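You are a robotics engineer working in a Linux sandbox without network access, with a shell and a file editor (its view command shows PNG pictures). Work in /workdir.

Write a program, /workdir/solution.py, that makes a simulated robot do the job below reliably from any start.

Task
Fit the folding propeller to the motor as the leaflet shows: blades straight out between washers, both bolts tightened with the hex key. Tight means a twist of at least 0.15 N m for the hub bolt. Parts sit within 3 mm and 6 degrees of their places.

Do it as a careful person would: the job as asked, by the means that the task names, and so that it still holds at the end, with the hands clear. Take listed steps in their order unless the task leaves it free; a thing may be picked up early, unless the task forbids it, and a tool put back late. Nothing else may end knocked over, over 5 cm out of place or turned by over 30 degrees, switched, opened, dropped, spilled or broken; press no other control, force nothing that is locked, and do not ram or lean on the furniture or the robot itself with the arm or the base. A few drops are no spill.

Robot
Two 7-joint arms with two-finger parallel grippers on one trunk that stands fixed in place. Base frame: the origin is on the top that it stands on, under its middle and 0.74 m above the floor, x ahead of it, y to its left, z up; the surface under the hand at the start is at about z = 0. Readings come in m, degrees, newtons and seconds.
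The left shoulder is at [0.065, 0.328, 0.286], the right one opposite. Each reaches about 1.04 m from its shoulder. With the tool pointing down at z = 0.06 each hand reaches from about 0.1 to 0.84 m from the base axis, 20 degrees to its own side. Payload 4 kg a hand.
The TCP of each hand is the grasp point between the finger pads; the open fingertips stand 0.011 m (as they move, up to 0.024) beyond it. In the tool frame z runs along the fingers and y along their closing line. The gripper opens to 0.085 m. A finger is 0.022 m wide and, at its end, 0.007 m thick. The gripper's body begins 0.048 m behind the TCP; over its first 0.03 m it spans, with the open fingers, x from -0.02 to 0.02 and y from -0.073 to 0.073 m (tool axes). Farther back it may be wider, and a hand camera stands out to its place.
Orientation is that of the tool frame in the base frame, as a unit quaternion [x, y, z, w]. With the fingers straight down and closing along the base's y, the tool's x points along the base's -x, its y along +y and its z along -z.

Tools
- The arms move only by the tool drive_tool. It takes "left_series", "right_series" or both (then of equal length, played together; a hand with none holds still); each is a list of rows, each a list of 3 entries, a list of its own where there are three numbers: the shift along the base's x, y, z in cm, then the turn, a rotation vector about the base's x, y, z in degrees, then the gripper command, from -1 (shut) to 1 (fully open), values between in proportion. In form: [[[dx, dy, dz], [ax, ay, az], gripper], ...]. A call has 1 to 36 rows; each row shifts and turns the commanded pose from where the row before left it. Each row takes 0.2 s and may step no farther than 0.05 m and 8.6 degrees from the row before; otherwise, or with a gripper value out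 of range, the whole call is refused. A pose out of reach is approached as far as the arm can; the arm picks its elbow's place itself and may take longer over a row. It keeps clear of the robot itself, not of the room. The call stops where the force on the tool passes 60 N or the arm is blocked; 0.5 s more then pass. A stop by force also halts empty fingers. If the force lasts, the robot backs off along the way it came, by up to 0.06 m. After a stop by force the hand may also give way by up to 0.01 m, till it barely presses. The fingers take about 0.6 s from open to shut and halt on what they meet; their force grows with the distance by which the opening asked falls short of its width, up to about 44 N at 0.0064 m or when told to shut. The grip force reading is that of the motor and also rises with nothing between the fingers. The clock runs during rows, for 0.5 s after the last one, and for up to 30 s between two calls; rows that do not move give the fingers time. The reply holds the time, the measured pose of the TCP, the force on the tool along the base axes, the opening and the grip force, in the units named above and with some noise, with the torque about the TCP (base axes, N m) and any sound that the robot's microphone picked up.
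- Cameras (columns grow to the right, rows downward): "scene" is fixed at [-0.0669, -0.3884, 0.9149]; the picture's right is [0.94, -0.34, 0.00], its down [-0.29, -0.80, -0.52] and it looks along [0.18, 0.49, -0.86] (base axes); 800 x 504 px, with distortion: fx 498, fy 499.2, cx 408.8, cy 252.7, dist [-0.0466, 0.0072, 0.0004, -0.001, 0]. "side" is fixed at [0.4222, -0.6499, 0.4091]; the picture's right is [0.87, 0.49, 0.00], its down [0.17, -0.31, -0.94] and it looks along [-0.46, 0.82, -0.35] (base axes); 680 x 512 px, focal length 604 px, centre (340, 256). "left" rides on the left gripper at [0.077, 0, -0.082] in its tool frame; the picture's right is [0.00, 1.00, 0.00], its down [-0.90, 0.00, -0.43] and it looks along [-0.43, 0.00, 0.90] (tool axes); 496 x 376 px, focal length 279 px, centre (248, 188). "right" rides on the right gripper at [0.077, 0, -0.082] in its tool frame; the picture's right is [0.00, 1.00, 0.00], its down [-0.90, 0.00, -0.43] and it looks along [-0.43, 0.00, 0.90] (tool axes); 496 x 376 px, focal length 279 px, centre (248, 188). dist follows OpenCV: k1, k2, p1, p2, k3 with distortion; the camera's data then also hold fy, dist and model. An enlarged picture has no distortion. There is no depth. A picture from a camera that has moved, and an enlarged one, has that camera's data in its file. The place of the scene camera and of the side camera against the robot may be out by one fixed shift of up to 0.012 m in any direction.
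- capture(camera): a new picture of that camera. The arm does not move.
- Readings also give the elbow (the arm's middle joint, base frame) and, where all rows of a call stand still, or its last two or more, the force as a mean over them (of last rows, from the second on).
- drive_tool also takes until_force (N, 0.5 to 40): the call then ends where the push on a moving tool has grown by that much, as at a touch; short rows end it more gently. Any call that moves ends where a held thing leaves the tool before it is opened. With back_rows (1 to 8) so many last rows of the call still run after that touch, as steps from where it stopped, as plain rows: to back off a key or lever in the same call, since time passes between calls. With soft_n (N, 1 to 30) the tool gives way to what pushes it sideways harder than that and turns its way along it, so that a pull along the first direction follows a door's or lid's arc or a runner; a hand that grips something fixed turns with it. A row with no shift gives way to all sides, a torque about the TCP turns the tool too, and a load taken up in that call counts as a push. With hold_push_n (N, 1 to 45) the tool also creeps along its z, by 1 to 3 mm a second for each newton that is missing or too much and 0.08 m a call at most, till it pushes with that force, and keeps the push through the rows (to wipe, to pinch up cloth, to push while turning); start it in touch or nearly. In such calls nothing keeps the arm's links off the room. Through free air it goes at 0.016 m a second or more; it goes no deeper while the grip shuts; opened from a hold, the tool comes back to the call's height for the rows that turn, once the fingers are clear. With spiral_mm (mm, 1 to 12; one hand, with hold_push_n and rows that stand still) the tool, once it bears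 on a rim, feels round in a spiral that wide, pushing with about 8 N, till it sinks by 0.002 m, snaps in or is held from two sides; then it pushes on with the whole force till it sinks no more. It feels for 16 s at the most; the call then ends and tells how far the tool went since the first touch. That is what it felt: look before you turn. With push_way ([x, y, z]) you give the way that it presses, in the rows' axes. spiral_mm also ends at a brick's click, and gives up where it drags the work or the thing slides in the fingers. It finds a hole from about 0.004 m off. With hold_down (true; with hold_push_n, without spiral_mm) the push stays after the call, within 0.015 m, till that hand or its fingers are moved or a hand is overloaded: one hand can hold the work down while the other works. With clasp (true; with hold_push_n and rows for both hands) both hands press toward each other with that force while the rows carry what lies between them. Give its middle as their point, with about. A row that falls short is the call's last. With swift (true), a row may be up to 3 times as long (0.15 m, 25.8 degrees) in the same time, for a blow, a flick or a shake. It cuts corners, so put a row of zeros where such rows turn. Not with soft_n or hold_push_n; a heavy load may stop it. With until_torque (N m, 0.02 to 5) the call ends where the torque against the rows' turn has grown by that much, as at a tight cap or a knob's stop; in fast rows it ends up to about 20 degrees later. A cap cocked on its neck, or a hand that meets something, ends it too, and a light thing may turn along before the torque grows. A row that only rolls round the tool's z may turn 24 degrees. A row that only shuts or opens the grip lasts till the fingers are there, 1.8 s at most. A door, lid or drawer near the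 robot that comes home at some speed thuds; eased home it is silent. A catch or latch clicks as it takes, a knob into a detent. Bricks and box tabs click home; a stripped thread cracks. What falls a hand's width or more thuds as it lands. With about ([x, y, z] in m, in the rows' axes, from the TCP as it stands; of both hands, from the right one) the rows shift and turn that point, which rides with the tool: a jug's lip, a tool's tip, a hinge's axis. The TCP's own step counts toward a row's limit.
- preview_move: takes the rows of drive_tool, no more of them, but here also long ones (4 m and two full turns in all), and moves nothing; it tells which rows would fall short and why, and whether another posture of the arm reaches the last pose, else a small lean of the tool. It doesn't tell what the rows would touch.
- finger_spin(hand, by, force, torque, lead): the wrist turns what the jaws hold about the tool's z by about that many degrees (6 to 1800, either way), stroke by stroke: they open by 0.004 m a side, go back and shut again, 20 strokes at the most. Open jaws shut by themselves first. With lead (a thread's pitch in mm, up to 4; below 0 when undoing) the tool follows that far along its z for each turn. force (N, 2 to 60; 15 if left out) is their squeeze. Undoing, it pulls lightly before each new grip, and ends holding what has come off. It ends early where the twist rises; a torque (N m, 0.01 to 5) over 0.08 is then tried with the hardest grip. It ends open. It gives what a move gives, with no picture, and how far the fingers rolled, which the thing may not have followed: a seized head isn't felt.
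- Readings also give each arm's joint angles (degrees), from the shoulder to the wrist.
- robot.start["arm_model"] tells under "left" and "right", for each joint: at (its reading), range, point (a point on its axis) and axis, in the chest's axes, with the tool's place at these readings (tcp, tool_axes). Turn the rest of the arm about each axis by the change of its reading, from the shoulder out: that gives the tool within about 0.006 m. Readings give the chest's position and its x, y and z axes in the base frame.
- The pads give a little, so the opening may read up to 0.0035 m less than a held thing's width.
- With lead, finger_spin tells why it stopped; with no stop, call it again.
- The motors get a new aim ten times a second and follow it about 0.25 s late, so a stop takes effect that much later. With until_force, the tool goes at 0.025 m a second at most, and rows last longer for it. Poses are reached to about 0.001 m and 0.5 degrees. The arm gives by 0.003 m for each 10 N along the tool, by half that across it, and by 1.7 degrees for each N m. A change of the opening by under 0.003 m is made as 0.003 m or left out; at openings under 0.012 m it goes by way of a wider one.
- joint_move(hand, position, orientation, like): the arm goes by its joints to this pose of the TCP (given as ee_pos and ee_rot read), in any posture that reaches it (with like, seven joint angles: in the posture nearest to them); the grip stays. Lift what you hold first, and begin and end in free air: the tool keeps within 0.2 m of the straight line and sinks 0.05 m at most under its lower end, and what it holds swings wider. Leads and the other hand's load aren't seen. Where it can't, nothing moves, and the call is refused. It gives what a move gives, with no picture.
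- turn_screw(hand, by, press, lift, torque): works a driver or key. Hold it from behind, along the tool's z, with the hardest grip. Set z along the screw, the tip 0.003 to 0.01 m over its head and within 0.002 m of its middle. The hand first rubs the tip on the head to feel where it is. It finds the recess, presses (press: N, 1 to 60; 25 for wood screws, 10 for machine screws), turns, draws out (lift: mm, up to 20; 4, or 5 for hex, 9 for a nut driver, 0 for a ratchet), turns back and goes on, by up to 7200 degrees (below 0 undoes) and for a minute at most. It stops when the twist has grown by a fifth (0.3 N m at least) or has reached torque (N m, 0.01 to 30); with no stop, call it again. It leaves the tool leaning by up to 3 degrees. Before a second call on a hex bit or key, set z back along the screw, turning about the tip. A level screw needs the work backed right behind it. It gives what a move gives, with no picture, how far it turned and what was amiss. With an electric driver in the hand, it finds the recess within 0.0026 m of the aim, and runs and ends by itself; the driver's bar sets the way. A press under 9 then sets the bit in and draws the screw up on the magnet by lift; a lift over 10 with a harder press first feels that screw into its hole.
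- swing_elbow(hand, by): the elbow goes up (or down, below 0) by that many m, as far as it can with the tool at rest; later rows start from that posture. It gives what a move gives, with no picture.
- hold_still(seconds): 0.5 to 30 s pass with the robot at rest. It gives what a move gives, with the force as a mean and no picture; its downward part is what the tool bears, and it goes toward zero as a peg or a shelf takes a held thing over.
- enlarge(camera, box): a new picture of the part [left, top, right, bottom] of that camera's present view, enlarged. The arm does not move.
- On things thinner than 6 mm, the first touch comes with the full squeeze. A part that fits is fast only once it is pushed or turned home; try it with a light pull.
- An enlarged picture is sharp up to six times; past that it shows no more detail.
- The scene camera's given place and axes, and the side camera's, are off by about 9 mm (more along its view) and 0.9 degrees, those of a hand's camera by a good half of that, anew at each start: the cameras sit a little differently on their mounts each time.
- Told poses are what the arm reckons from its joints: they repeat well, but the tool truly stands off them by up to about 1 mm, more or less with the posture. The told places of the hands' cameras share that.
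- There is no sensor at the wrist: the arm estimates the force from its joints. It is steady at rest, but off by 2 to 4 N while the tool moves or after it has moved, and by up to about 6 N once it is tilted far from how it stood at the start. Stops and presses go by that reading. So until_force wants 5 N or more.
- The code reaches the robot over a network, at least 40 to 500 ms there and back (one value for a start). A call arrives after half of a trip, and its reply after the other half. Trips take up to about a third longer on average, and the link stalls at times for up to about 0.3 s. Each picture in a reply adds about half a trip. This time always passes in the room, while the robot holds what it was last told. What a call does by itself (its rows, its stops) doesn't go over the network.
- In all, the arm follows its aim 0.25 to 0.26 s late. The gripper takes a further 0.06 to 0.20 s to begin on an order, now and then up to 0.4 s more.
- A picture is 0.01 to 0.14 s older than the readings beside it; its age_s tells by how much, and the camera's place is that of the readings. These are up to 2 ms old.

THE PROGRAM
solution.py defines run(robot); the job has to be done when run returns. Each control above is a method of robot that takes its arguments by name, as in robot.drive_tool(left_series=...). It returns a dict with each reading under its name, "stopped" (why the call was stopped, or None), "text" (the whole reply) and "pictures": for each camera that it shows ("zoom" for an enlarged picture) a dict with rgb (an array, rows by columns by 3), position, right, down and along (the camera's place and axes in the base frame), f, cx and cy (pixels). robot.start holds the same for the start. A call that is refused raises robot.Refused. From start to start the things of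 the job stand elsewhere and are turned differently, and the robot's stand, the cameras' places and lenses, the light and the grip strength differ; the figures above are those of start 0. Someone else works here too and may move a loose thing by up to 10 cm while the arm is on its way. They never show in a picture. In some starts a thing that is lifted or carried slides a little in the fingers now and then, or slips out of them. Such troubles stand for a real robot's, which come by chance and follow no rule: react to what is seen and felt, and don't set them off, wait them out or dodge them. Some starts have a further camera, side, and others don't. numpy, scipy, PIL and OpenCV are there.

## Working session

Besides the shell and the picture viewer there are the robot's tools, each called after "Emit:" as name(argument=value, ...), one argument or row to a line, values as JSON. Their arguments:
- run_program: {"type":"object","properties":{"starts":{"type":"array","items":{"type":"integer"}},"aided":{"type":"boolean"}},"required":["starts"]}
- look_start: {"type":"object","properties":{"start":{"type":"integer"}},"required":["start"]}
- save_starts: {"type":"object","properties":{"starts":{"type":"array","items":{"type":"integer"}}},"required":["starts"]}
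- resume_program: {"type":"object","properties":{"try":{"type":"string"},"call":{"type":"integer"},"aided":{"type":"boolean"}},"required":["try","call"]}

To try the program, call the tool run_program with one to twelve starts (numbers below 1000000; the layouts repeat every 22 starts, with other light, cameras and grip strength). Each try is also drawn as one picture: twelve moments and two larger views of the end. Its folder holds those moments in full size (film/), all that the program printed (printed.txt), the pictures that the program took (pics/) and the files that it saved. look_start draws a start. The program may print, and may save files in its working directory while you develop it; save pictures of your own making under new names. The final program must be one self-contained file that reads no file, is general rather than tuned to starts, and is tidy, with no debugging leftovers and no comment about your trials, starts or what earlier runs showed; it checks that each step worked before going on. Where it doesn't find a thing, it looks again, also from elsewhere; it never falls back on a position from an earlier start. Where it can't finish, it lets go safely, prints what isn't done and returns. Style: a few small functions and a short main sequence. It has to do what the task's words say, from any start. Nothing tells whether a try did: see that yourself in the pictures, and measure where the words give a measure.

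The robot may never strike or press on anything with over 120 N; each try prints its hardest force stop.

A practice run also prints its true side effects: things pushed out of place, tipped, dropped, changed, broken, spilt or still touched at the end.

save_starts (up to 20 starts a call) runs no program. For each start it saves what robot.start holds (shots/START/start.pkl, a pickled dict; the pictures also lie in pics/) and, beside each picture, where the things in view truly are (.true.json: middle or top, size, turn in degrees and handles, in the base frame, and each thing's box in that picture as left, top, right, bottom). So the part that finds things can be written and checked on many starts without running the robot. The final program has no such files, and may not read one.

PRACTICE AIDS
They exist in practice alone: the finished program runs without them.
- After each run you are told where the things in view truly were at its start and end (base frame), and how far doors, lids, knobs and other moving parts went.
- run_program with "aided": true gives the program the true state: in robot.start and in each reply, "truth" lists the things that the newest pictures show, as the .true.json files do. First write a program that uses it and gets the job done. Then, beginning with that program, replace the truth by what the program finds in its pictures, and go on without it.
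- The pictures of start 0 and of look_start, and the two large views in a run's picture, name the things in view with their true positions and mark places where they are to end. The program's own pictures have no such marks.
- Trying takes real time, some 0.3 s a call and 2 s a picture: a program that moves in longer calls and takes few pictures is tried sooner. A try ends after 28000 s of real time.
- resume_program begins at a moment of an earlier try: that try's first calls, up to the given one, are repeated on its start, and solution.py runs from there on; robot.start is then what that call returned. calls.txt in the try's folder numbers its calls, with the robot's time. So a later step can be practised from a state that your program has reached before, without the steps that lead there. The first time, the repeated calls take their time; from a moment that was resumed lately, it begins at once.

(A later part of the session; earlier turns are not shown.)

```bash
cd /workdir/dev; cat src/g_finding.py; cat dbg.py | head -150; cat sk.sh; cat stress.py
```

```text
# ---------------------------------------------------------------- finding

LOOKOUTS = [[(190, 600, 480), (190, 130, 480)], [(300, 260, 480), (60, 560, 500), (70, 110, 520)]]    # for the left arm
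FLAT = (6, 6, 0.2, 0.05, 0.05, 4)       # the doubt in the pose of a thing that lies on a known level


def lookout(room, arm, place):
    """The best posture that has the arm's camera look down from a place, between its merit and the arm. Or None."""
    space, options = Space(room, arm, 15), []
    for yaw, lean in product(range(0, 360, 45), (0, -12)):
        bonus = 3 * arm.busy + lean / 4 - 6 * np.sqrt(np.sin(np.radians(yaw / 2)))
        found = postures_for(space, [at(*place, yaw) @ pointing_down(25.6 + lean) @ at(*-arm.mount[:3, 3])], OPEN)
        options += [(merit + bonus - effort(posture, arm.joints) / 2, posture, arm) for merit, posture in found]
    return finest(options)


def outlooks(room, near=None):
    """Takes a camera to one lookout after another, first to those round a place. Yields its arm at each."""
    close = [] if near is None else [(room.arms, at(*near[:2]) @ (*p, 1)) for p in ((0, 0, 300), *circle(90, 330, corners=4))]
    far = [([arm], np.multiply(place, (1, side, 1)))
           for places in LOOKOUTS for arm, side in zip(room.arms, (1, -1)) for place in places]
    for arms, place in close + far:
        if found := finest(lookout(room, arm, place[:3]) for arm in arms):
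            _, posture, arm = found
            arm.jaws(OPEN)
            travel(room, arm, posture)
            yield arm


def masked(room, view):
    view.hand += room.robot_solids()
    return view


def doubt_in(shape, T):
    """The doubt in the pose of a thing at rest. Where it is level, its height and slant are known."""
    level = min(slant(T), abs(slant(T) - slant(LYING.get(shape, at())))) < 0.4
    turn = 4 if shape.spins is not ROUND else 10 if slant(T) > 30 and shape is BOLT else 0.01
    return (*FLAT[:5], turn) if level else (6, 6, 2 if shape.spins is ROUND else 5, 4, 4, turn)


def laid_out(view, shape, poses, pixel, solids):
    """The poses on the bare table, each shifted so that the pixel shows the thing's middle.

    They rest on the solids there, but not on those that stand higher over them than a step.
    """
    level, middle, found = view.sample(view.cover(solids, 0), pixel[None, None].round()).item(), shape.points.mean(0), {}
    for T, step in product(poses, (2, 14)):
        S = at(z=level) @ T
        for _ in range(2):
            ceiling = put(S, shape.points)[:, 2].min() + step
            S = at(*(view.ground(pixel, put(S, middle)[2]) - put(T, middle))[:2]) @ T
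            S = rested(put(S, shape.points), [solid for solid in solids if solid[:, 2].max() < ceiling]) @ S
        found[S.round(2).tobytes()] = S
    return list(found.values())


def blobs(room, view, shape):
    """The middles of the patches of a shape's first colour that are as large as a fingernail and not accounted for."""
    colour, marks = shape.paint[0]
    known = view.cover([solid for thing in room.every(shape) for solid in thing.solids()])
    _, _, stats, middles = cv2.connectedComponentsWithStats((view.colours[colour] * (known == 0)).astype(np.uint8))
    for pixel, area in zip(middles[1:], stats[1:, 4]):
        place = view.ground(pixel, marks[0, 2])
        if 150 < area / view.scale(place) ** 2 < 4000 and room.on_table(place):
            yield pixel


def painted_things(room, views, shape):
    """The poses at which the views show a painted shape standing on the table, the clearest first."""
    turns, mark, fits = np.array([at(z=TRAY_TOP * (shape is KEY), yaw=yaw) for yaw in range(0, 360, 3)]), shape.paint[0][1].mean(0), []
    for view, pixel in [(view, pixel) for view in views for pixel in blobs(room, view, shape)]:
        poses = at(*view.ground(pixel, put(turns[0], mark)[2])[:2]) @ turns @ at(*-mark[:2])
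        if agreement(views, shape, poses).max() > 0.65:
            score, T = best_painted(views, shape, poses, (3, 3, 0, 0, 0, 1))
            fit = max((match(view, shape, [T], 5, FLAT) for view in views), key=lambda fit: fit.quality * min(fit.seen, 100))
            if score > 0.75 and fit.quality > 0.6:
                fits.append((score + fit.quality, fit.pose))
    return [T for _, T in sorted(fits, key=lambda fit: -fit[0])]


def fallen_things(room, views, shape):
    """Yields the poses, at any height and slant, at which two or more views show a painted shape."""
    sights, mark = [(view, view.cover(view.hand)) for view in views], shape.paint[0][1].mean(0)
    turns = np.array([at(yaw=yaw) @ pose(turn=(0, pitch, 0)) for yaw in range(0, 360, 4) for pitch in range(-32, 33, 8)])
    for pixel in blobs(room, views[-1], shape):
        poses = np.vstack([at(*views[-1].ground(pixel, z)) @ turns @ at(*-mark) for z in range(4, 220, 5)])
        lowest = (poses[:, 2, :3] @ shape.points[::20].T).min(1) + poses[:, 2, 3]
        score, T = best_painted(views, shape, poses[(lowest > -8) & (lowest < 95)], (3, 3, 3, 1, 1, 1))
        leans = [T @ pose(turn=(roll, pitch, 0)) for roll, pitch in product((0, -25, 25), (0, -4, 4))]
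        fits = [refine(sights, shape, S, (5, 5, 5, 10, 10, 4)) for S in leans if score > 0.7]
        for _ in range(2 * len(fits[:1])):
            fits.append(refine(sights, shape, max(fits, key=lambda fit: fit.quality).pose, (5, 5, 5, 10, 10, 4)))
        if fits and (fit := max(fits, key=lambda fit: fit.quality)).quality > 0.6:
            level = refine(sights, shape, at(*fit.pose[:2, 3], TRAY_TOP * (shape is KEY), heading(fit.pose[:, 0])), FLAT)
            yield level.pose if level.quality > fit.quality - 0.1 and fit.pose[2, 3] < 12 else fit.pose


def find_leaflet(room, views):
    """The leaflet stands behind the motor, on the side to which the tray has the key."""
    behind = at(*room.the(RIG).pose[:3, 3], heading(room.the(TRAY).pose[:, 0]))
    poses = [behind @ at(*DICE.uniform((40, -220, 0, -35), (320, 220, 0, 35))) for _ in range(20000)]
    score, T = best_painted(views, LEAFLET, poses, (14, 14, 0, 0, 0, 4))
    return [T] if score > 0.7 else []


def table_outline(views):
    """The corners of the green top, as far as the views show it."""
    pixels = [np.argwhere(cv2.erode(view.colours["green"], np.ones((7, 7))))[::7, ::-1] for view in views]
    return cv2.convexHull(np.float32([view.ground(p, 0)[:2] for view, some in zip(views, pixels) for p in some]))


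def survey(room):
    """Looks the table over from above, till all the large things are found."""
    large, views = (RIG, TRAY, KEY, BLADE, PLATE), []
    for arm in outlooks(room):
        views.append(masked(room, arm.snap()))
        if len(views) < 4:
            continue
        room.table = table_outline(views)
        for shape in filter(room.lacks, large):
            room.add(shape, painted_things(room, views, shape))
        if room.every(RIG) and room.every(TRAY) and room.lacks(LEAFLET):
            room.add(LEAFLET, find_leaflet(room, views))
        if not any(map(room.lacks, (*large, LEAFLET))):
            break
    if any(map(room.lacks, (RIG, TRAY, LEAFLET))):
        raise Trouble("the motor, the tray and the leaflet are not all to be seen")
    room.unknown = 45.0


def spots(view, mask, size):
    """The pixels where something of about this size is whiter than its ground, the plainest first."""
    span, white = size * view.scale(view.ground(view.centre, 0)), view.rgb.min(2)
    odd = cv2.subtract(white, cv2.medianBlur(white, 2 * int(1.2 * span) + 1)).astype(np.float32)
    odd = cv2.GaussianBlur(odd * (mask == 0), (0, 0), span / 3)
    peaks = np.argwhere((odd == cv2.dilate(odd, np.ones((int(span / 1.5),) * 2))) & (odd > 2))
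    return sorted(peaks[:, ::-1].astype(float), key=lambda p: -odd[int(p[1]), int(p[0])])[:8]


def is_empty(view, sleeve):
    """An empty sleeve shows its black bore."""
    top = sleeve @ at(z=SLEEVE_TOP - TRAY_TOP)
    inside = view.brightness(put(top, np.vstack([circle(radius, 0) for radius in (1, 2, 3, 4)])))
    return np.percentile(inside, 20) < 0.65 * np.median(view.brightness(put(top, circle(12, 0))))


def likeness(view, shape, fit, mask):
    """How surely a fit shows a washer or a bolt: both are lighter than the ground round them."""
    light, shade = (np.median(view.brightness(put(fit.pose, marks))) for _, marks in shape.paint)
    lighter, in_sight = min(light / shade - 1, 0.5), view.shows(put(fit.pose, shape.points), mask).mean()
    return (min(fit.quality, 0.35 + 1.5 * lighter) + lighter / 4) * min(1, in_sight / 0.8)


def stray_fit(view, shape, pixel, solids):
    """The likeliest pose in which a washer or a bolt has come to rest about a pixel, after its likeness."""
    if shape is BOLT:
        poses = [at(yaw=yaw) @ BOLT_LYING for yaw in range(0, 360, 10)] + [pose((0, 0, BOLT_LONG), (180, 0, 0))]
    else:
        poses = [at()] + [at(yaw=yaw) @ pose((0, 0, 5.6), (0, 22, 0)) for yaw in ROUND[::3]]
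    poses = laid_out(view, shape, poses, pixel, solids)
    mask = view.cover(view.hand + [solid for solid in solids if solid[:, 2].max() > poses[0][2, 3] + 7])
    trials = sorted((slide(view, shape, T, mask, 7) for T in poses), key=lambda trial: -trial[0])
    fits = [refine([(view, mask)], shape, T, doubt_in(shape, T)) for _, T in trials[:8]]
    return max(((likeness(view, shape, fit, mask) + 0.06 * (slant(fit.pose) < 1), fit.pose) for fit in fits), key=lambda f: f[0])


def small_things(room, arm, view, shape):
    """Yields the poses of the washers or bolts that an enlarged view shows: the seated ones, then the stray ones."""
    seats = [room.the(TRAY).pose @ T for T in (PEGS if shape is WASHER else SLEEVES)]
    seats += [plate.pose @ T for plate in room.every(PLATE) for T in HOLES if plate.step and shape is BOLT]
    for seat in seats:
        fit = match(view, shape, [seat], 3, FLAT)
        if fit.quality > 0.75 and fit.seen > 20 and (shape is WASHER or not is_empty(view, seat)):
            yield fit.pose
    known = [solid for other in (WASHER, BOLT, LEAFLET) for thing in room.every(other) for solid in thing.solids()]
    pixels = spots(view, view.cover(view.hand + known), 30 if shape is WASHER else 18)
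    strays = [stray_fit(view, shape, pixel, room.solids()) for pixel in pixels if room.on_table(view.ground(pixel, 5))]
    for sure, T in sorted(strays, key=lambda stray: -stray[0]):
        if sure > 0.5:
            place = Thing(shape, T).middle()
            close = arm.zoom(place, 40)
            sure, T = stray_fit(close, shape, close.project(place), room.solids())
            if sure > 0.6:
                yield T


def search(room, shape, near):
    """Looks for the lacking things of a shape, first about a place, then all over the table."""
    views = []
    for arm in outlooks(room, near):
        whole = masked(room, arm.snap())
        views = [*views[-2:], whole]
        if shape in (WASHER, BOLT):
            for tile in sorted(product((-1, 0, 1), repeat=2), key=norm):
                place = whole.ground(whole.centre + tile * whole.size / 3, 0) if any(tile) else near
                if room.lacks(shape) and room.on_table(place, -60):
                    room.add(shape, small_things(room, arm, masked(room, arm.zoom(place, 115)), shape))
        elif len(views) > 1:
            room.add(shape, fallen_things(room, views, shape))
            room.add(KEY, (T @ KEY_LYING for T in fallen_things(room, views, FALLEN_KEY)))
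        if not room.lacks(shape):
            return
    raise Trouble(f"a {shape.name} is nowhere to be seen")


def survey_tray(room):
    """Measures the tray from close by, and finds the washers and bolts."""
    tray = room.the(TRAY)
    arm = next(outlooks(room, put(tray.pose, (-85, 0, 0))))
    view = masked(room, arm.zoom(put(tray.pose, (-85, 0, TRAY_TOP)), 115))
    fit = match(view, TRAY, [tray.pose], 12, FLAT)
    if fit.quality > 0.6:
        tray.pose = fit.pose
    for shape in (WASHER, BOLT):
        room.add(shape, small_things(room, arm, view, shape))
    for shape in filter(room.lacks, COUNT):
        search(room, shape, tray.middle())


"""Development hooks: overlays of matches, a trace, checkpoints."""
import sol,os,pickle,time,traceback
from sol import *
np.set_printoptions(precision=2,suppress=True,linewidth=170)
N=[0]; R=[None]; QUIET=[0]; TRUTH={}
def log(*a):
    with open('trace.txt','a') as f: print('[%d]'%(R[0].n if R[0] else 0),*a,file=f)
def overlay(view,shape,T,mask=None,im=None,col=(0,0,255),k=2):
    if im is None: im=cv2.resize(view.rgb[...,::-1].copy(),None,fx=k,fy=k,interpolation=cv2.INTER_LINEAR)
    rows=model_edges(view,shape,T,view.cover([]) if mask is None else mask)
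    for u,v in (view.project(put(T,rows[:,:3]))+.5)*k-.5: cv2.circle(im,(int(round(u)),int(round(v))),1,col,-1)
    return im
def slim(view): return dict(rgb=view.rgb,camera=view.camera.copy(),f=view.focal,cx=view.centre[0]+.5,cy=view.centre[1]+.5,hand=view.hand)
def unslim(d):
    v=View(d,d['camera']); v.hand=d['hand']; return v
def dump(view,shape,T,hidden,text,**more):
    os.makedirs('dbg',exist_ok=True); N[0]+=1
    im=overlay(view,shape,T,view.cover([*view.hand,*hidden]))
    cv2.putText(im,'%d %s %s'%(N[0],shape.name,text),(5,28),0,1,(0,255,255),2)
    name='dbg/%03d_%s'%(N[0],shape.name.replace(' ','_'))
    cv2.imwrite(name+'.jpg',im,[cv2.IMWRITE_JPEG_QUALITY,85])
    pickle.dump(dict(view=slim(view),hidden=list(hidden),shape=shape.name,**more),open(name+'.pkl','wb'))
def near_truth(shape,T):
    if not R[0] or shape.points is None: return ''
    c=put(T,shape.boxes[:,:3].mean(0) if 0 else (shape.points.max(0)+shape.points.min(0))/2)
    k={'washer':'washer','blade':'blade','clamp plate':'plate','bolt':'bolt','hex key':'key','held key':'key'}.get(shape.name)
    ts=[t for t in R[0].truth if k and k in t['name']]
    if not ts: return ''
    t=min(ts,key=lambda t:norm(1000*np.array(t['centre'])-c))
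    return 'TRUE-seen %s yaw %.1f tilt %.1f'%((1000*np.array(t['centre'])-c).round(1),(t['yaw']-heading(T[:,0])+90)%180-90,t['tilt'])
_match=sol.match
def match(view,shape,guesses,reach,doubt,hidden=()):
    fit=_match(view,shape,guesses,reach,doubt,hidden)
    if view.focal>300 and not QUIET[0] and fit.seen>11:
        if shape is HELD_KEY: guesses=[guesses[10],*guesses]
        dump(view,shape,fit.pose,hidden,'q%.2f n%d'%(fit.quality,fit.seen),guesses=guesses,reach=reach,doubt=doubt,fit=tuple(fit))
        log('   #%d'%N[0],sys._getframe(1).f_code.co_name,shape.name,'q%.2f n%d'%(fit.quality,fit.seen),step_between(guesses[0],fit.pose).round(1),near_truth(shape,fit.pose))
    return fit
import sys
def describe(stop):
    T=stop.pose@inv(stop.grasp.in_hand); tilt=np.degrees(np.arcsin(T[2,0]))
    return f"{stop.arm.side[0]} m{stop.merit:.1f} t{tilt:.0f} yaw{heading(np.cross(T[:3,1],(0,0,1))):.0f} at {stop.pose[:3,3].round()}"
def wrap(name,before=None,after=None,owner=sol):
    f=getattr(owner,name)
    def g(*a,**k):
        if before: before(*a,**k)
        try: r=f(*a,**k)
        except Trouble as e:
            if not getattr(e,'told',0): e.told=1; log('!! in',name,':',e)
            raise
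        if after: after(r,*a,**k)
        return r
    setattr(owner,name,g)
def hook():
    sol.match=match
    _sf=sol.stray_fit
    def stray_fit(view,shape,pixel,solids):
        QUIET[0]+=1; r=_sf(view,shape,pixel,solids); QUIET[0]-=1
        if r[0]>.5 or view.focal>900:
            dump(view,shape,r[1],[],'like %.2f'%r[0],pixel=pixel,solids=solids,fit=r,truth=R[0].truth if R[0] else []); log('   #%d'%N[0],'stray',shape.name,'%.2f'%r[0],'f%.0f'%view.focal,r[1][:3,3].round(),'slant %.0f head %.0f'%(slant(r[1]),heading(r[1][:,2])),near_truth(shape,r[1]))
        return r
    sol.stray_fit=stray_fit
    _ft=sol.fallen_things
    def fallen_things(room,views,shape):
        N[0]+=1; n=N[0]; os.makedirs('dbg',exist_ok=True); pickle.dump((room,views,shape,R[0].truth),open('dbg/%03d_fallen.pkl'%n,'wb'))
        for T in _ft(room,views,shape):
            cv2.imwrite('dbg/%03d_fallen.jpg'%n,overlay(views[-1],shape,T)); log('   #%d fallen'%n,shape.name,len(views),T[:3,3].round(),'slant %.1f'%slant(T)); yield T
    sol.fallen_things=fallen_things
    def things(r,room): log('things',[(t.shape.name[:5],*map(int,t.middle().round())) for t in room.things])
    wrap('survey',after=things); wrap('survey_tray',after=things)
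    wrap('search',before=lambda room,s,n:log('search',s.name,n.round()),after=lambda r,room,*a:log('found',room.things[-1].middle().round(),'slant %.0f'%slant(room.things[-1].pose),near_truth(room.things[-1].shape,room.things[-1].pose)))
    wrap('pick',before=lambda room,t,s:log(' pick',t.shape.name,describe(s),'w',s.grasp.width,s.grasp.opening),after=lambda r,room,t,s:log('   gap %.1f'%s.arm.gap))
    wrap('plan_drag',after=lambda r,room,t:log(' drag',t.shape.name,r[0].side,t.middle().round(),r[3].round(),'tilt %.0f'%(180-slant(r[2]))))
    wrap('set_down',before=lambda room,s:log(' set',describe(s)))
    def fd(arm,depth): arm.z0=arm.aim[2,3]
    wrap('feel_down',before=fd,after=lambda r,arm,depth:log('   feel',r,'short %.1f'%(arm.tool[2,3]-arm.z0+depth),'F',arm.force.round(),'z %.1f'%arm.held[2,3] if arm.part else ''))
    wrap('turn_key',after=lambda r,arm,axis,*m,**k:(k or len(m)==1) and log('   turn',r,'yaw %.0f z %.1f'%(heading((inv(axis)@arm.held)[:,0]),arm.held[2,3]),'M %.2f'%arm.moment[2],'F',arm.force.round(),'gap %.1f'%arm.gap))
    wrap('touch',after=lambda r,arm,place,*a:log('      off',(inv(place)@arm.held)[:2,3].round(1),'tip',arm.in_hand[:3,3].round(1),'sl %.1f'%slant(arm.held)))
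    wrap('bears_twist',after=lambda r,arm,*a:log('  bears',r,'M %.2f'%arm.moment[2]))
    wrap('tighten',before=lambda arm,angle,axis,floor,top:log(' tighten',angle,axis[:2,3].round(1),'floor %.1f top %.1f'%(floor,top)),after=lambda r,*a:log(' tight',r))
    wrap('vantage',after=lambda r,room,arm,m,T:distance(r,T)>1 and log('   aside %.0f'%distance(r,T)))
    for n in ('travel','get_ready','clear_away'): wrap(n)
    def begin(room,step):
        k=STEP[0]; STEP[0]+=1; save(room,str(k)); log('STEP',k,step.words,step.number,'t %.0f cpu %.0f'%(R[0].t,time.process_time()))
    for n in ('fit_part','key_round'): wrap(n,before=begin)
    wrap('route',after=lambda r,space,a,b,steady:steady and not r and log('   no level route'))
STEP=[0]
import copyreg
SH={s.name:s for s in [*vars(sol).values(),*MARKS.values()] if isinstance(s,Shape)}
def shape_named(n): return SH[n]
copyreg.pickle(Shape,lambda s:(shape_named,(s.name,)))
copyreg.pickle(View,lambda v:(unslim,(slim(v),)))
class Counting:
    """Counts calls so that a checkpoint knows where to resume."""
    def __init__(s,robot,n=0): s.r=robot; s.n=n; s.start=robot.start; s.Refused=robot.Refused; s.last=None; s.t=0; s.truth=[]; R[0]=s
    def __getattr__(s,name):
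        if name.startswith('__'): raise AttributeError(name)
        f=getattr(s.r,name)
        def g(**k):
            s.n+=1
            try: s.last=f(**k)
            except s.Refused as e: log('REFUSED',name,e); raise
            if s.last.get('pictures'): s.truth=s.last.get('truth',[])
            st=s.last['stopped']; s.t=s.last.get('time',s.t)
            if st and 'changed by as much' not in st and 'torque' not in st: log('STOPPED',name,st[:200])
            for line in s.last['text'].split('\n'):
                if any(w in line for w in ('sound','thud','crack','out of reach')): log('TEXT',line[:200])
            return s.last
        return g
    def __reduce__(s): return (int,(s.n,))
def save(room,tag,**extra):
    pickle.dump((room,extra),open(f'state_{tag}.pkl','wb'))
def load(robot,path):
    room,extra=pickle.load(open(path,'rb')); r=Counting(robot,room.arms[0].robot)
    for arm in room.arms: arm.robot=r
    return room,extra
def resume(robot,folder,k):
    room,_=load(robot,'/workdir/runs/%s/state_%d.pkl'%(folder,k)); STEP[0]=k
    try: sol.work(room)
    except Trouble as e: print('NOT DONE',e)
    sol.clear_away(room)
#!/bin/bash
# skim of a run
for r in "$@"; do for d in /workdir/runs/$r; do echo "== $d"; python3 - "$d" <<'P'
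import sys,re
out=[];n=0
for l in open(sys.argv[1]+'/trace.txt'):
    l=l.strip()
    if 'STEP' in l: m=re.search(r'STEP (\d+) .* (\d+) t ',l); out.append('S%s:%s'%(m[1],m[2]))
    elif 'REFUSED' in l: out.append('R')
    elif 'tight ' in l: out.append(l.split('] ')[1].strip())
    elif any(w in l for w in ('!!','DROP','found ','drag','out of reach')) or 'STOPPED' in l and 'left the tool' not in l: out.append('\n   '+re.sub(r'\s+',' ',l)[:130]+'\n')
print(re.sub(r'\n\s*\n','\n',' '.join(out)))
P
tail -n 2 $d/printed.txt | cut -c1-250; done; done
"""Drops each part once on purpose, to practise the recovery."""
import sol,dbg,time,zlib
from sol import *
def install(robot,rate=1.0,shapes=None,seed=None):
    rng=np.random.default_rng(int(time.time()) if seed is None else seed); done=set(); cur=[None]; plan=[None]
    for name in ('fit_part','key_round'):
        def make(f):
            def g(room,step):
                cur[0]=step.number; return f(room,step)
            return g
        setattr(sol,name,make(getattr(sol,name)))
    def drop(arm,v):
        thing=arm.part; arm.part=None; p=arm.held[:3,3].round()
        step=np.r_[v*0.2,0,0,0]; g=arm.grip; arm.grip=float(2*(arm.gap+9)/OPEN-1)
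        arm.drive([step,step]); arm.drive([-step,-step]); thing.pose=arm.held
        dbg.log('DROP',thing.shape.name,p,v.round()); raise Lost(thing)
    _travel=sol.travel; _swing=Arm.swing; _way=sol.waypoints
    def travel(room,arm,goal):
        plan[0]=None
        if arm.part and cur[0] not in done and (not shapes or arm.part.shape.name in shapes) and np.abs(goal-arm.joints).max()>15:
            done.add(cur[0])
            if rng.random()<rate: plan[0]=[min(1,rng.uniform(0,1.2)),arm.tool.copy(),arm.chain.forward(goal[None])[0][0],room]
        _travel(room,arm,goal)
        if plan[0] and arm.part:
            plan[0]=None; arm.move(at(*rng.normal(0,8,2),-rng.uniform(0,30))@arm.aim); drop(arm,np.zeros(3))
    def swing(arm,posture):
        if plan[0] and arm.part:
            u,A,B,room=plan[0]; ps=np.linspace(arm.joints,posture,20); Ts=arm.chain.forward(ps)[0]
            for i,T in enumerate(Ts):
                if i and u<1 and distance(T,A)/(distance(T,A)+distance(T,B))>u:
                    plan[0]=None; _swing(arm,ps[i]); v=(T-Ts[i-1])[:3,3]*(1,1,0); drop(arm,v/norm(v)*rng.uniform(0,100))
        return _swing(arm,posture)
    sol.travel=travel; Arm.swing=swing
```

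```bash
cd /workdir/dev; cat src/b_shapes.py | sed -n 1,156p; ls ../runs/055_start4/*.pkl ../runs/052_start4/*.pkl | tr '\n' ' '; cat full.py; cat res.sh
```

```text
# ---------------------------------------------------------------- shapes

POST = 27.0         # from the motor's axis to each post
REST = 177.0        # from the motor's axis to each blade rest
BAR_TOP, POST_TOP, RIG_TOP = 52.0, 70.3, 8.0
TRAY_TOP, SLEEVE_TOP, TUBE_TOP = 5.0, 12.5, 45.0
WASHER_THICK, ROOT_THICK, PLATE_THICK = 2.5, 10.0, 8.0
SHANK, BOLT_LONG, PITCH = 12.0, 20.0, 1.25
KEY_LONG = 122.0
PEGS = [at(x, y, 15.0) for x in (-103, -150) for y in (-25, 25)]     # in the tray's frame
SLEEVES = [at(-60, y, TRAY_TOP) for y in (-25, 25)]
HOLES = [at(x, 0, 1) for x in (POST, -POST)]                         # in the clamp plate's frame


class Shape:
    """A rigid thing, as convex solids, and the edges and colours by which a picture shows it.

    rims: closed edges, each with 1 if it is brighter inside, -1 if darker, 0 if either.
    outlined: the solids whose silhouette counts as an edge too, each with the same kind of number.
    paint: pairs of a colour and points that show it. A search begins from the first colour.
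    spins: the turns about z that leave the thing looking the same.
    """

    def __init__(self, name, solids=(), rims=(), outlined=(), paint=(), spins=(0,), spacing=3.0):
        self.name, self.solids, self.rims, self.outlined = name, solids, rims, outlined
        self.paint, self.spins = paint, spins
        self.boxes = bounds(solids) if solids else None
        self.points = np.vstack([skin(s, spacing) for s in solids]) if solids else None

    def placed(self, T):
        return [put(T, s) for s in self.solids]


def blade_solids():
    """The root ring, then the airfoil between stations of x, half chord, half thickness, twist and height."""
    stations = [(13, 10.7, 3, 0, 6), (35, 12.1, 2.7, 7, 6), (60, 20, 2.5, 17, 6.3), (90, 22, 2.2, 15, 6),
                (130, 20, 1.9, 11, 5.3), (170, 16.6, 1.5, 8, 4.6), (207, 12.2, 1.2, 4, 4.2),
                (227.5, 8, 1, 3, 4), (234.5, 3.3, 0.8, 3, 4)]
    cuts = [put(pose((x, 0, z), (twist, 0, 0)), circle(1, 0, corners=12)[:, ::-1] * (0, chord, thick))
            for x, chord, thick, twist, z in stations]
    return [rod(16, 0, ROOT_THICK)] + [np.vstack(pair) for pair in zip(cuts, cuts[1:])]


def rig_solids():
    """The base plate, the motor with its bar and posts, and the blade rests with their lips."""
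    motor = [block((-200, 200), (-52, 52), (RIG_TOP - 1, RIG_TOP)), rod(46, RIG_TOP, 42),
             block((-8, 8), (-54, 54), (RIG_TOP, 30))]
    bar = [prism(oval(BAR_TOP), 42)] + [rod(6.5, BAR_TOP, POST_TOP, x) for x in (-POST, POST)]
    rests = [block((x - 8, x + 8), (-26, 26), (RIG_TOP, 54)) for x in (-REST, REST)]
    lips = [block((x - 8, x + 8), (y - 2, y + 2), (54, 60)) for x in (-REST, REST) for y in (-24, 24)]
    return motor + bar + rests + lips


def tray_solids():
    """The base plate, the key's tube, the washers' pegs and the bolts' sleeves."""
    pegs = [rod(6.5, TRAY_TOP, 18, *T[:2, 3]) for T in PEGS]
    sleeves = [rod(6.5, TRAY_TOP, SLEEVE_TOP, *T[:2, 3]) for T in SLEEVES]
    return [block((-180, 30), (-51.8, 51.8), (TRAY_TOP - 1, TRAY_TOP)), rod(6.5, TRAY_TOP, TUBE_TOP)] + pegs + sleeves


def frame(xs, ys, z):
    return block(xs, ys, (z,))[[0, 1, 3, 2]]


def leaflet_face(heights, ys):
    return np.array([(0.7 * z, y, z) for z in heights for y in ys], float)


ROUND = tuple(range(0, 360, 15))
BOLT_SOLIDS = [rod(6.5, SHANK, BOLT_LONG), np.vstack([rod(3.7, 1.8, SHANK), circle(2.2, 0)])]
KEY_SOLIDS = [rounded(block((-35, 35), (-4, 4), (KEY_LONG - 13, KEY_LONG - 5)), 5), prism(circle(3.46, KEY_LONG - 18, corners=6), 0)]
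ALONG = np.linspace(-1, 1, 9)
BOLT_LYING = pose((-BOLT_LONG / 2, 0, 6.5), (0, 90, 0))             # on its side, the head toward +x
KEY_LYING = pose((-85, 0, 3.0), (0, 87, 0)) @ at(yaw=90)            # the same, with the handle flat

WASHER = Shape("washer", [rod(15, 0, WASHER_THICK)], spins=ROUND,
               rims=[(circle(15, WASHER_THICK), 1), (circle(7, WASHER_THICK), -1)],
               paint=[("light", circle(11, WASHER_THICK)), ("shade", circle(18, 0))])
BLADE = Shape("blade", blade_solids(), outlined=[(solid, 0) for solid in blade_solids()[1:]], spacing=4,
              rims=[(circle(6.9, ROOT_THICK), 0), (circle(16, ROOT_THICK), 0)],
              paint=[("orange", block((209, 216, 223), (-4, 4), (5,))), ("dark", circle(11, ROOT_THICK, corners=8)),
                     ("dark", block(120 + 75 * ALONG, (-9, 0, 9), (6,)))])
PLATE = Shape("clamp plate", [prism(oval(PLATE_THICK), 0)], spins=(0, 180),
              rims=[(oval(PLATE_THICK), 0)] + [(circle(4.3, PLATE_THICK, x), 0) for x in (-POST, POST)],
              paint=[("red", block(34 * ALONG, (-10, 10), (PLATE_THICK,))), ("red", block((-39, 39), (-3, 3), (PLATE_THICK,)))])
BOLT = Shape("bolt", BOLT_SOLIDS, outlined=[(solid, 1) for solid in BOLT_SOLIDS], spins=ROUND, spacing=2,
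             rims=[(circle(6.45, BOLT_LONG), 0)],
             paint=[("light", np.vstack([block((0,), (-4, 0, 4), (14, 16, 18)), block((0,), (-2, 0, 2), (3, 6, 9))])),
                    ("shade", np.vstack([block((0,), (-8.5, 8.5), (13, 16, 19)), block((0,), (-6, 6), (3, 6, 9))]))])
KEY = Shape("hex key", KEY_SOLIDS, outlined=list(zip(KEY_SOLIDS, (0, -1))), spins=(0, 180),
            paint=[("blue", block(35 * ALONG, (-4, 4), (KEY_LONG - 3,)))])
RIG = Shape("motor", rig_solids(), spacing=4,
            rims=[(frame((-200, 200), (-52, 52), RIG_TOP), 0), (oval(BAR_TOP), 1)],
            paint=[("yellow", block((x - 4, x + 4), 20 * ALONG, (54,))) for x in (-REST, REST)])
TRAY = Shape("tray", tray_solids(), rims=[(frame((-180, 30), (-51.8, 51.8), TRAY_TOP), 0)],
             paint=[("blue", block((-3, 3), (-3, 3), (TRAY_TOP + KEY_LONG - 3,))),
                    ("grey", block(-95 + 75 * ALONG, (-44, 0, 44), (TRAY_TOP,))),
                    ("green", block(-95 + 75 * ALONG, (-58, 58), (0,))),
                    ("grey", block((-176,), 8 * ALONG, (TRAY_TOP,))), ("green", block((-186,), 8 * ALONG, (0,)))])
LEAFLET = Shape("leaflet", [np.vstack([leaflet_face((0, 265), (-210, 210)), block((185,), (-210, 210), (0,))])], spacing=20,
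                paint=[("grey", leaflet_face((3, 10, 25, 50), np.linspace(-206, 206, 22))),
                       ("grey", leaflet_face((4, 10, 20, 40, 70, 100), (-206, -190, 190, 206))),
                       ("green", block((-4, -12, -30), np.linspace(-206, 206, 22), (0,))),
                       ("green", block((-2, 3), (-260, -230, -214, 214, 230, 260), (0,)))])

HEAD = Shape("bolt head", rims=[(circle(6.4, 0), 1)])
HELD_KEY = Shape("held key", KEY_SOLIDS, outlined=KEY.outlined + [(prism(circle(3.46, 5, corners=6), 0), -1)] * 3)  # tip weighs most
FALLEN_KEY = Shape("fallen key", KEY.placed(KEY_LYING), outlined=list(zip(KEY.placed(KEY_LYING), (0, -1))),
                   paint=[("blue", put(KEY_LYING, block(35 * ALONG, (6,), (KEY_LONG - 13, KEY_LONG - 5)))),
                          ("dark", put(KEY_LYING, block((0,), (0,), 50 + 45 * ALONG)))])

LYING = {BOLT: BOLT_LYING, KEY: KEY_LYING}      # things that are used upright
COUNT = {RIG: 1, TRAY: 1, KEY: 1, LEAFLET: 1, BLADE: 2, PLATE: 1, WASHER: 4, BOLT: 2}
MARKS = {       # what shows, from close by, where the seats on a thing are
    PLATE: PLATE,
    RIG: Shape("posts", rims=[(circle(4.7, POST_TOP, x), -1) for x in (-POST, POST)]),
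    TRAY: Shape("bores", rims=[(circle(3.7, SLEEVE_TOP, *T[:2, 3]), -1) for T in SLEEVES] + [(circle(4.1, TUBE_TOP), -1)])}


def finger_reach(gap):
    """How far the fingertips stand beyond the TCP."""
    return np.interp(gap, (0, 21, 30, 42.4, 64.5, 85.3), (24, 24, 23.5, 22.3, 18, 11))


def finger_solids(gap):
    """Pads, finger backs and lower links, in the tool's frame."""
    g, tip = gap / 2, finger_reach(gap)
    sizes = [(11, 6.5, 38, 0), (8, 13, 45, 6), (14, 31, 62, 39)]
    return [block((-x, x), (side * g, side * (g + thick)), (tip - back, tip - front))
            for x, thick, back, front in sizes for side in (-1, 1)]


def hand_boxes(gap):
    """The whole hand up to the wrist, in the tool's frame."""
    tip, wide = finger_reach(gap), 61 + 0.14 * gap
    waist = (gap / 2 + 31 + wide) / 2
    body = [block((-19, 19), (-waist, waist), (tip - 76, tip - 60)), block((-8, 8), (-wide, wide), (-92, tip - 74)),
            block((-19, 19), (-42, 42), (-100, -48)), block((-53, -30), (-16, 16), (-120, -81)),
            block((37, 97), (-14, 14), (-118, -82)), block((30, 79), (-44, 44), (-168, -134))]
    tubes = [(0, 0, -195, 0, 0, 65, 38), (0, 0, -295, 0, 0, 15, 46)]
    return np.vstack([bounds(finger_solids(gap) + body), tubes])


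def pad_marks(gap):
    """The light flanks of both pads, as the hand's camera sees them."""
    tip = finger_reach(gap) - 3.8
    flanks = [block((11,), (s * (gap / 2 + 1.37), s * (gap / 2 + 6.38)), (tip - 33.8, tip)) for s in (-1, 1)]
    return Shape("fingers", rims=[(flank[[0, 1, 3, 2]], 0) for flank in flanks])


MAST = np.vstack([beads((0, 0, -10), (0, 0, 15), 50), beads((0, 0, 50), (0, 0, 80), 42),
                  beads((-110, -18, 100), (55, -18, 100), 15), beads((-110, 18, 100), (55, 18, 100), 15),
                  beads((-10, 0, 110), (-170, 0, 730), 23), beads((-170, 0, 730), (-170, 0, 850), 25),
                  beads((-130, -60, 880), (-130, 60, 880), 90)])


../runs/052_start4/state_0.pkl ../runs/052_start4/state_1.pkl ../runs/052_start4/state_10.pkl ../runs/052_start4/state_11.pkl ../runs/052_start4/state_12.pkl ../runs/052_start4/state_13.pkl ../runs/052_start4/state_14.pkl ../runs/052_start4/state_15.pkl ../runs/052_start4/state_16.pkl ../runs/052_start4/state_17.pkl ../runs/052_start4/state_18.pkl ../runs/052_start4/state_19.pkl ../runs/052_start4/state_2.pkl ../runs/052_start4/state_20.pkl ../runs/052_start4/state_21.pkl ../runs/052_start4/state_22.pkl ../runs/052_start4/state_23.pkl ../runs/052_start4/state_3.pkl ../runs/052_start4/state_4.pkl ../runs/052_start4/state_5.pkl ../runs/052_start4/state_6.pkl ../runs/052_start4/state_7.pkl ../runs/052_start4/state_8.pkl ../runs/052_start4/state_9.pkl ../runs/055_start4/state_10.pkl ../runs/055_start4/state_11.pkl ../runs/055_start4/state_12.pkl ../runs/055_start4/state_13.pkl ../runs/055_start4/state_14.pkl ../runs/055_start4/state_15.pkl ../runs/055_start4/state_16.pkl ../runs/055_start4/state_17.pkl ../runs/055_start4/state_18.pkl ../runs/055_start4/state_19.pkl ../runs/055_start4/state_20.pkl ../runs/055_start4/state_21.pkl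 ../runs/055_start4/state_22.pkl ../runs/055_start4/state_23.pkl ../runs/055_start4/state_24.pkl ../runs/055_start4/state_25.pkl ../runs/055_start4/state_26.pkl ../runs/055_start4/state_27.pkl ../runs/055_start4/state_9.pkl import sys,os; os.environ['OMP_NUM_THREADS']='1'; sys.path.insert(0,'/workdir/dev')
import sol,dbg,time; dbg.hook()
def run(robot):
    r=dbg.Counting(robot); sol.run(r); print('calls',r.n,'time',r.t,'cpu %.0f'%time.process_time())
#!/bin/bash
# res.sh folder step
cat > /workdir/solution.py <<EOT
import sys,os; os.environ['OMP_NUM_THREADS']='1'; sys.path.insert(0,'/workdir/dev')
import sol,dbg,time; dbg.hook()
def run(robot):
    dbg.resume(robot,'$1',$2)
EOT
grep "STEP $2" /workdir/runs/$1/trace.txt
```

```bash
cd /workdir/dev; cat src/d_arms.py | sed -n 1,209p
```

```text
# ---------------------------------------------------------------- arms

OPEN = 85.0
PARKED = np.array([32.0, -32, 95, 75, -25, 95, 0])      # upper arm leaning away from the work


def camera_pose(picture):
    T = np.eye(4)
    T[:3, :3] = Rotation.from_matrix(np.c_[picture["right"], picture["down"], picture["along"]]).as_matrix()
    T[:3, 3] = 1000 * np.asarray(picture["position"])
    return T


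class Chain:
    """Forward and inverse kinematics of one arm."""

    def __init__(self, start, side):
        model, chest = start["arm_model"][side], 1000 * np.array(start["chest position"])
        self.read_at, self.limits = np.array(model["at"]), np.array(model["range"])
        self.pivots = 1000 * np.array(model["point"]) + chest
        self.axes = np.array(model["axis"]) / norm(model["axis"], axis=1)[:, None]
        self.tool = pose(1000 * np.array(model["tcp"]) + chest,
                         Rotation.from_matrix(np.transpose(model["tool_axes"])).as_rotvec(degrees=True))
        (self.upright,), (pivots,), (axes,) = self.forward(np.zeros((1, 7)))
        self.senses = np.sign(axes.sum(1))
        self.shoulder = np.r_[pivots[0, :2], pivots[1, 2]]
        self.lengths = np.diff([*pivots[[1, 3, 5], 2], self.upright[2, 3]])

    def forward(self, postures):
        """Tool poses, joint places and joint axes for rows of joint angles."""
        T, pivots, axes = np.tile(np.eye(4), (len(postures), 1, 1)), [], []
        for pivot, axis, angles in zip(self.pivots, self.axes, (postures - self.read_at).T):
            pivots.append(T[:, :3, :3] @ pivot + T[:, :3, 3])
            axes.append(T[:, :3, :3] @ axis)
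            T[:, :3, :3] = T[:, :3, :3] @ rotations(axis, angles)
            T[:, :3, 3] = pivots[-1] - T[:, :3, :3] @ pivot
        return T @ self.tool, np.stack(pivots, 1), np.stack(axes, 1)

    def postures(self, T, swivels=np.arange(-75, 76, 15)):
        """Joint angles that reach T, for each elbow swivel and branch, or None beyond reach."""
        upper, fore, hand = self.lengths
        wrist = T[:3, 3] - hand * T[:3, 2] - self.shoulder
        line = wrist / norm(wrist)
        foot = (upper ** 2 - fore ** 2 + wrist @ wrist) / (2 * norm(wrist))
        if abs(foot) >= upper:
            return None
        up = np.array([-1e-3, 0, 1]) - line[2] * line
        elbow = foot * line + np.sqrt(upper ** 2 - foot ** 2) * rotations(line, swivels) @ (up / norm(up))
        y, z, rows = (0, 1, 0), (0, 0, 1), []
        for front in (1, -1):
            q1, q2 = heading(front * elbow.T), front * np.degrees(np.arccos((elbow[:, 2] / upper).clip(-1, 1)))
            R = rotations(z, q1) @ rotations(y, q2)
            forearm = np.einsum("nji,nj->in", R, wrist - elbow)
            q3, q4 = heading(forearm), np.degrees(np.arctan2(norm(forearm[:2], axis=0), forearm[2]))
            W = (R @ rotations(z, q3) @ rotations(y, q4)).transpose(0, 2, 1) @ T[:3, :3] @ self.upright[:3, :3].T
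            for bend in (1, -1):
                q6 = bend * np.degrees(np.arccos(W[:, 2, 2].clip(-1, 1)))
                rows.append(np.c_[q1, q2, q3, q4, heading(bend * W[:, :2, 2].T), q6,
                                  heading(bend * (W[:, 2, :2] * (-1, 1)).T)])
        return self.polished(np.vstack(rows) * self.senses, T)

    def polished(self, postures, T, steps=2):
        """Newton steps from postures that nearly reach the pose T, or each its own."""
        for _ in range(steps):
            tools, pivots, axes = self.forward(postures)
            turn = np.cross(tools[:, :3, :3], T[..., :3, :3], axis=-2).sum(2) / 2
            error = np.c_[(T[..., :3, 3] - tools[:, :3, 3]) / 300, turn]
            slope = np.dstack([np.cross(axes, tools[:, None, :3, 3] - pivots) / 300, axes])
            pull = np.linalg.solve(slope.transpose(0, 2, 1) @ slope + 1e-3 * np.eye(6), error[..., None])
            postures = postures + np.degrees(slope @ pull)[..., 0]
        return (postures + 180) % 360 - 180

    def slack(self, postures):
        """How far each posture is from the nearest end of a joint."""
        return np.minimum(postures - self.limits[:, 0], self.limits[:, 1] - postures).min(-1)

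    def column(self):
        """Balls for the base and shoulder, which never move."""
        x, y, z = self.shoulder
        return np.vstack([beads((x, y, 0), (x, y, z), 47), beads((x - 35, y, 20), (x - 35, y, 70), 33)])

    def links(self, pivots):
        """Balls for the upper arm (the first eight) and the forearm, for each set of joint places."""
        upper = np.linspace(pivots[:, 1], pivots[:, 3], 9, axis=1)[:, 1:]
        fore = np.linspace(pivots[:, 3], pivots[:, 5], 8, axis=1)[:, 1:]
        radii = np.r_[56, 52, 48, 48, 48, 48, 52, 60, 52, 46, 42, 42, 42, 44, 48]
        return np.dstack([np.hstack([upper, fore]), np.tile(radii, (len(pivots), 1))])

    def balls(self, posture):
        """Balls round the whole arm and its hand."""
        (tool,), pivots, _ = self.forward(posture[None])
        wrist, middle, tip = put(tool, [(0, 0, -self.lengths[2]), (25, 0, -130), (0, 0, -10)])
        return np.vstack([self.column(), self.links(pivots)[0], beads(wrist, middle, 50), beads(middle, tip, 85)])


class Arm:
    """One arm with its gripper and camera."""

    def __init__(self, robot, side):
        self.robot, self.side, self.chain = robot, side, Chain(robot.start, side)
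        self.grip = 1.0
        self.part, self.in_hand = None, None        # what it holds, and its pose in the tool's frame
        self.least_gap = 0.0                        # fingers closer than this have lost it
        self.note(robot.start)
        self.aim = self.tool                        # the commanded pose
        self.mount = inv(self.tool) @ camera_pose(robot.start["pictures"][side])

    @property
    def busy(self):
        return bool(np.abs(self.joints - PARKED).max() > 12)

    @property
    def held(self):
        """The pose of what the hand holds."""
        return self.tool @ self.in_hand

    def note(self, reply):
        def read(name):
            return np.array(reply[f"{self.side}_{name}"], float)

        self.tool = pose(1000 * read("ee_pos"), Rotation.from_quat(read("ee_rot")).as_rotvec(degrees=True))
        self.joints, self.gap = read("joint angles"), 1000 * read("finger_gap")
        self.force, self.moment = read("ft_force"), read("moment")

    def call(self, control, path=(), **arguments):
        """Runs a control that commands the poses of a path. Gives why it was stopped, or None."""
        reply = getattr(self.robot, control)(**arguments)
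        self.note(reply)
        stopped, path = reply["stopped"], [self.aim, *path]
        self.aim = min(path, key=self.miss) if stopped else path[-1]
        if self.miss(self.aim) > 4 or stopped and "measured" in stopped:
            self.aim = self.tool
        if self.part:
            self.part.pose = self.held
            if self.gap < self.least_gap:
                lost, self.part = self.part, None
                raise Lost(lost)
        return stopped

    def miss(self, T):
        return norm(step_between(self.tool, T) * (1, 1, 1, 2, 2, 2))

    def drive(self, steps, **options):
        steps = np.array(steps, float)
        rows = [[(step[:3] / 10).tolist(), step[3:].tolist(), self.grip] for step in steps]
        path = accumulate(np.repeat(steps / 10, 10, axis=0), nudged, initial=self.aim)
        return self.call("drive_tool", path, **{f"{self.side}_series": rows}, **options)

    def move(self, T, stride=12.0, **options):
        """Goes straight to the pose T, by at most stride mm in each row."""
        step = step_between(self.aim, T)
        count = min(36, int(max(norm(step[:3]) / stride, norm(step[3:]) / 5)) + 1)
        return self.drive([step / count] * count, **options)

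    def bring(self, T, **options):
        """Takes what the hand holds straight to the pose T."""
        return self.move(T @ inv(self.in_hand), **options)

    def rise_to(self, z):
        self.move(at(z=max(0, z - self.aim[2, 3])) @ self.aim)

    def swing(self, posture):
        T = self.chain.forward(posture[None])[0][0]
        return self.call("joint_move", [T], hand=self.side, position=(T[:3, 3] / 1000).tolist(),
                         orientation=Rotation.from_matrix(T[:3, :3]).as_quat().tolist(), like=posture.tolist())

    def jaws(self, *gaps):
        """Opens or shuts the fingers to each of the gaps in turn."""
        rows = [[[0, 0, 0], [0, 0, 0], float(2 * gap / OPEN - 1)] for gap in gaps]
        if rows[-1][2] != self.grip:
            self.grip = rows[-1][2]
            self.call("drive_tool", **{f"{self.side}_series": rows})

    def view(self, picture):
        view = View(picture, self.tool @ self.mount)
        view.hand = [put(self.tool, solid) for solid in finger_solids(self.gap)]
        return view

    def snap(self):
        return self.view(self.robot.capture(camera=self.side)["pictures"][self.side])

    def zoom(self, points, margin):
        """An enlarged picture of what lies within a margin of one or more points."""
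        whole, points = self.wide_view, np.reshape(points, (-1, 3))
        whole.camera = self.tool @ self.mount
        pixels = whole.project(points)
        share = (np.ptp(pixels, axis=0) + 2 * margin * whole.scale(points.mean(0))) / whole.size
        half = whole.size / 2 * np.clip(share.max(), 0.17, 0.99)
        middle = np.clip((pixels.min(0) + pixels.max(0)) / 2, half, whole.size - half)
        box = np.r_[middle - half, middle + half].round().astype(int).tolist()
        return self.view(self.robot.enlarge(camera=self.side, box=box)["pictures"]["zoom"])

    def calibrate(self):
        """Finds how the camera really sits on the hand, from how it sees the finger pads."""
        self.wide_view, told = self.snap(), self.mount[:3, :3]
        for gap in (66, 58, 74, 66):
            self.jaws(gap)
            self.call("hold_still", seconds=0.5)
            view = self.zoom(self.tool[:3, 3], gap / 2 + 12)
            view.hand = []
            guesses = [at(*view.camera[:3, 2] * depth) @ self.tool for depth in range(-16, 17, 2)]
            fit = match(view, pad_marks(self.gap), guesses, 20, (4, 4, 4, 0.7, 0.7, 0.7))
            self.mount = inv(fit.pose) @ view.camera
            if fit.quality > 0.85:
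                return
            self.mount[:3, :3] = told
        raise Trouble(f"the {self.side} camera does not show the fingers clearly")
```

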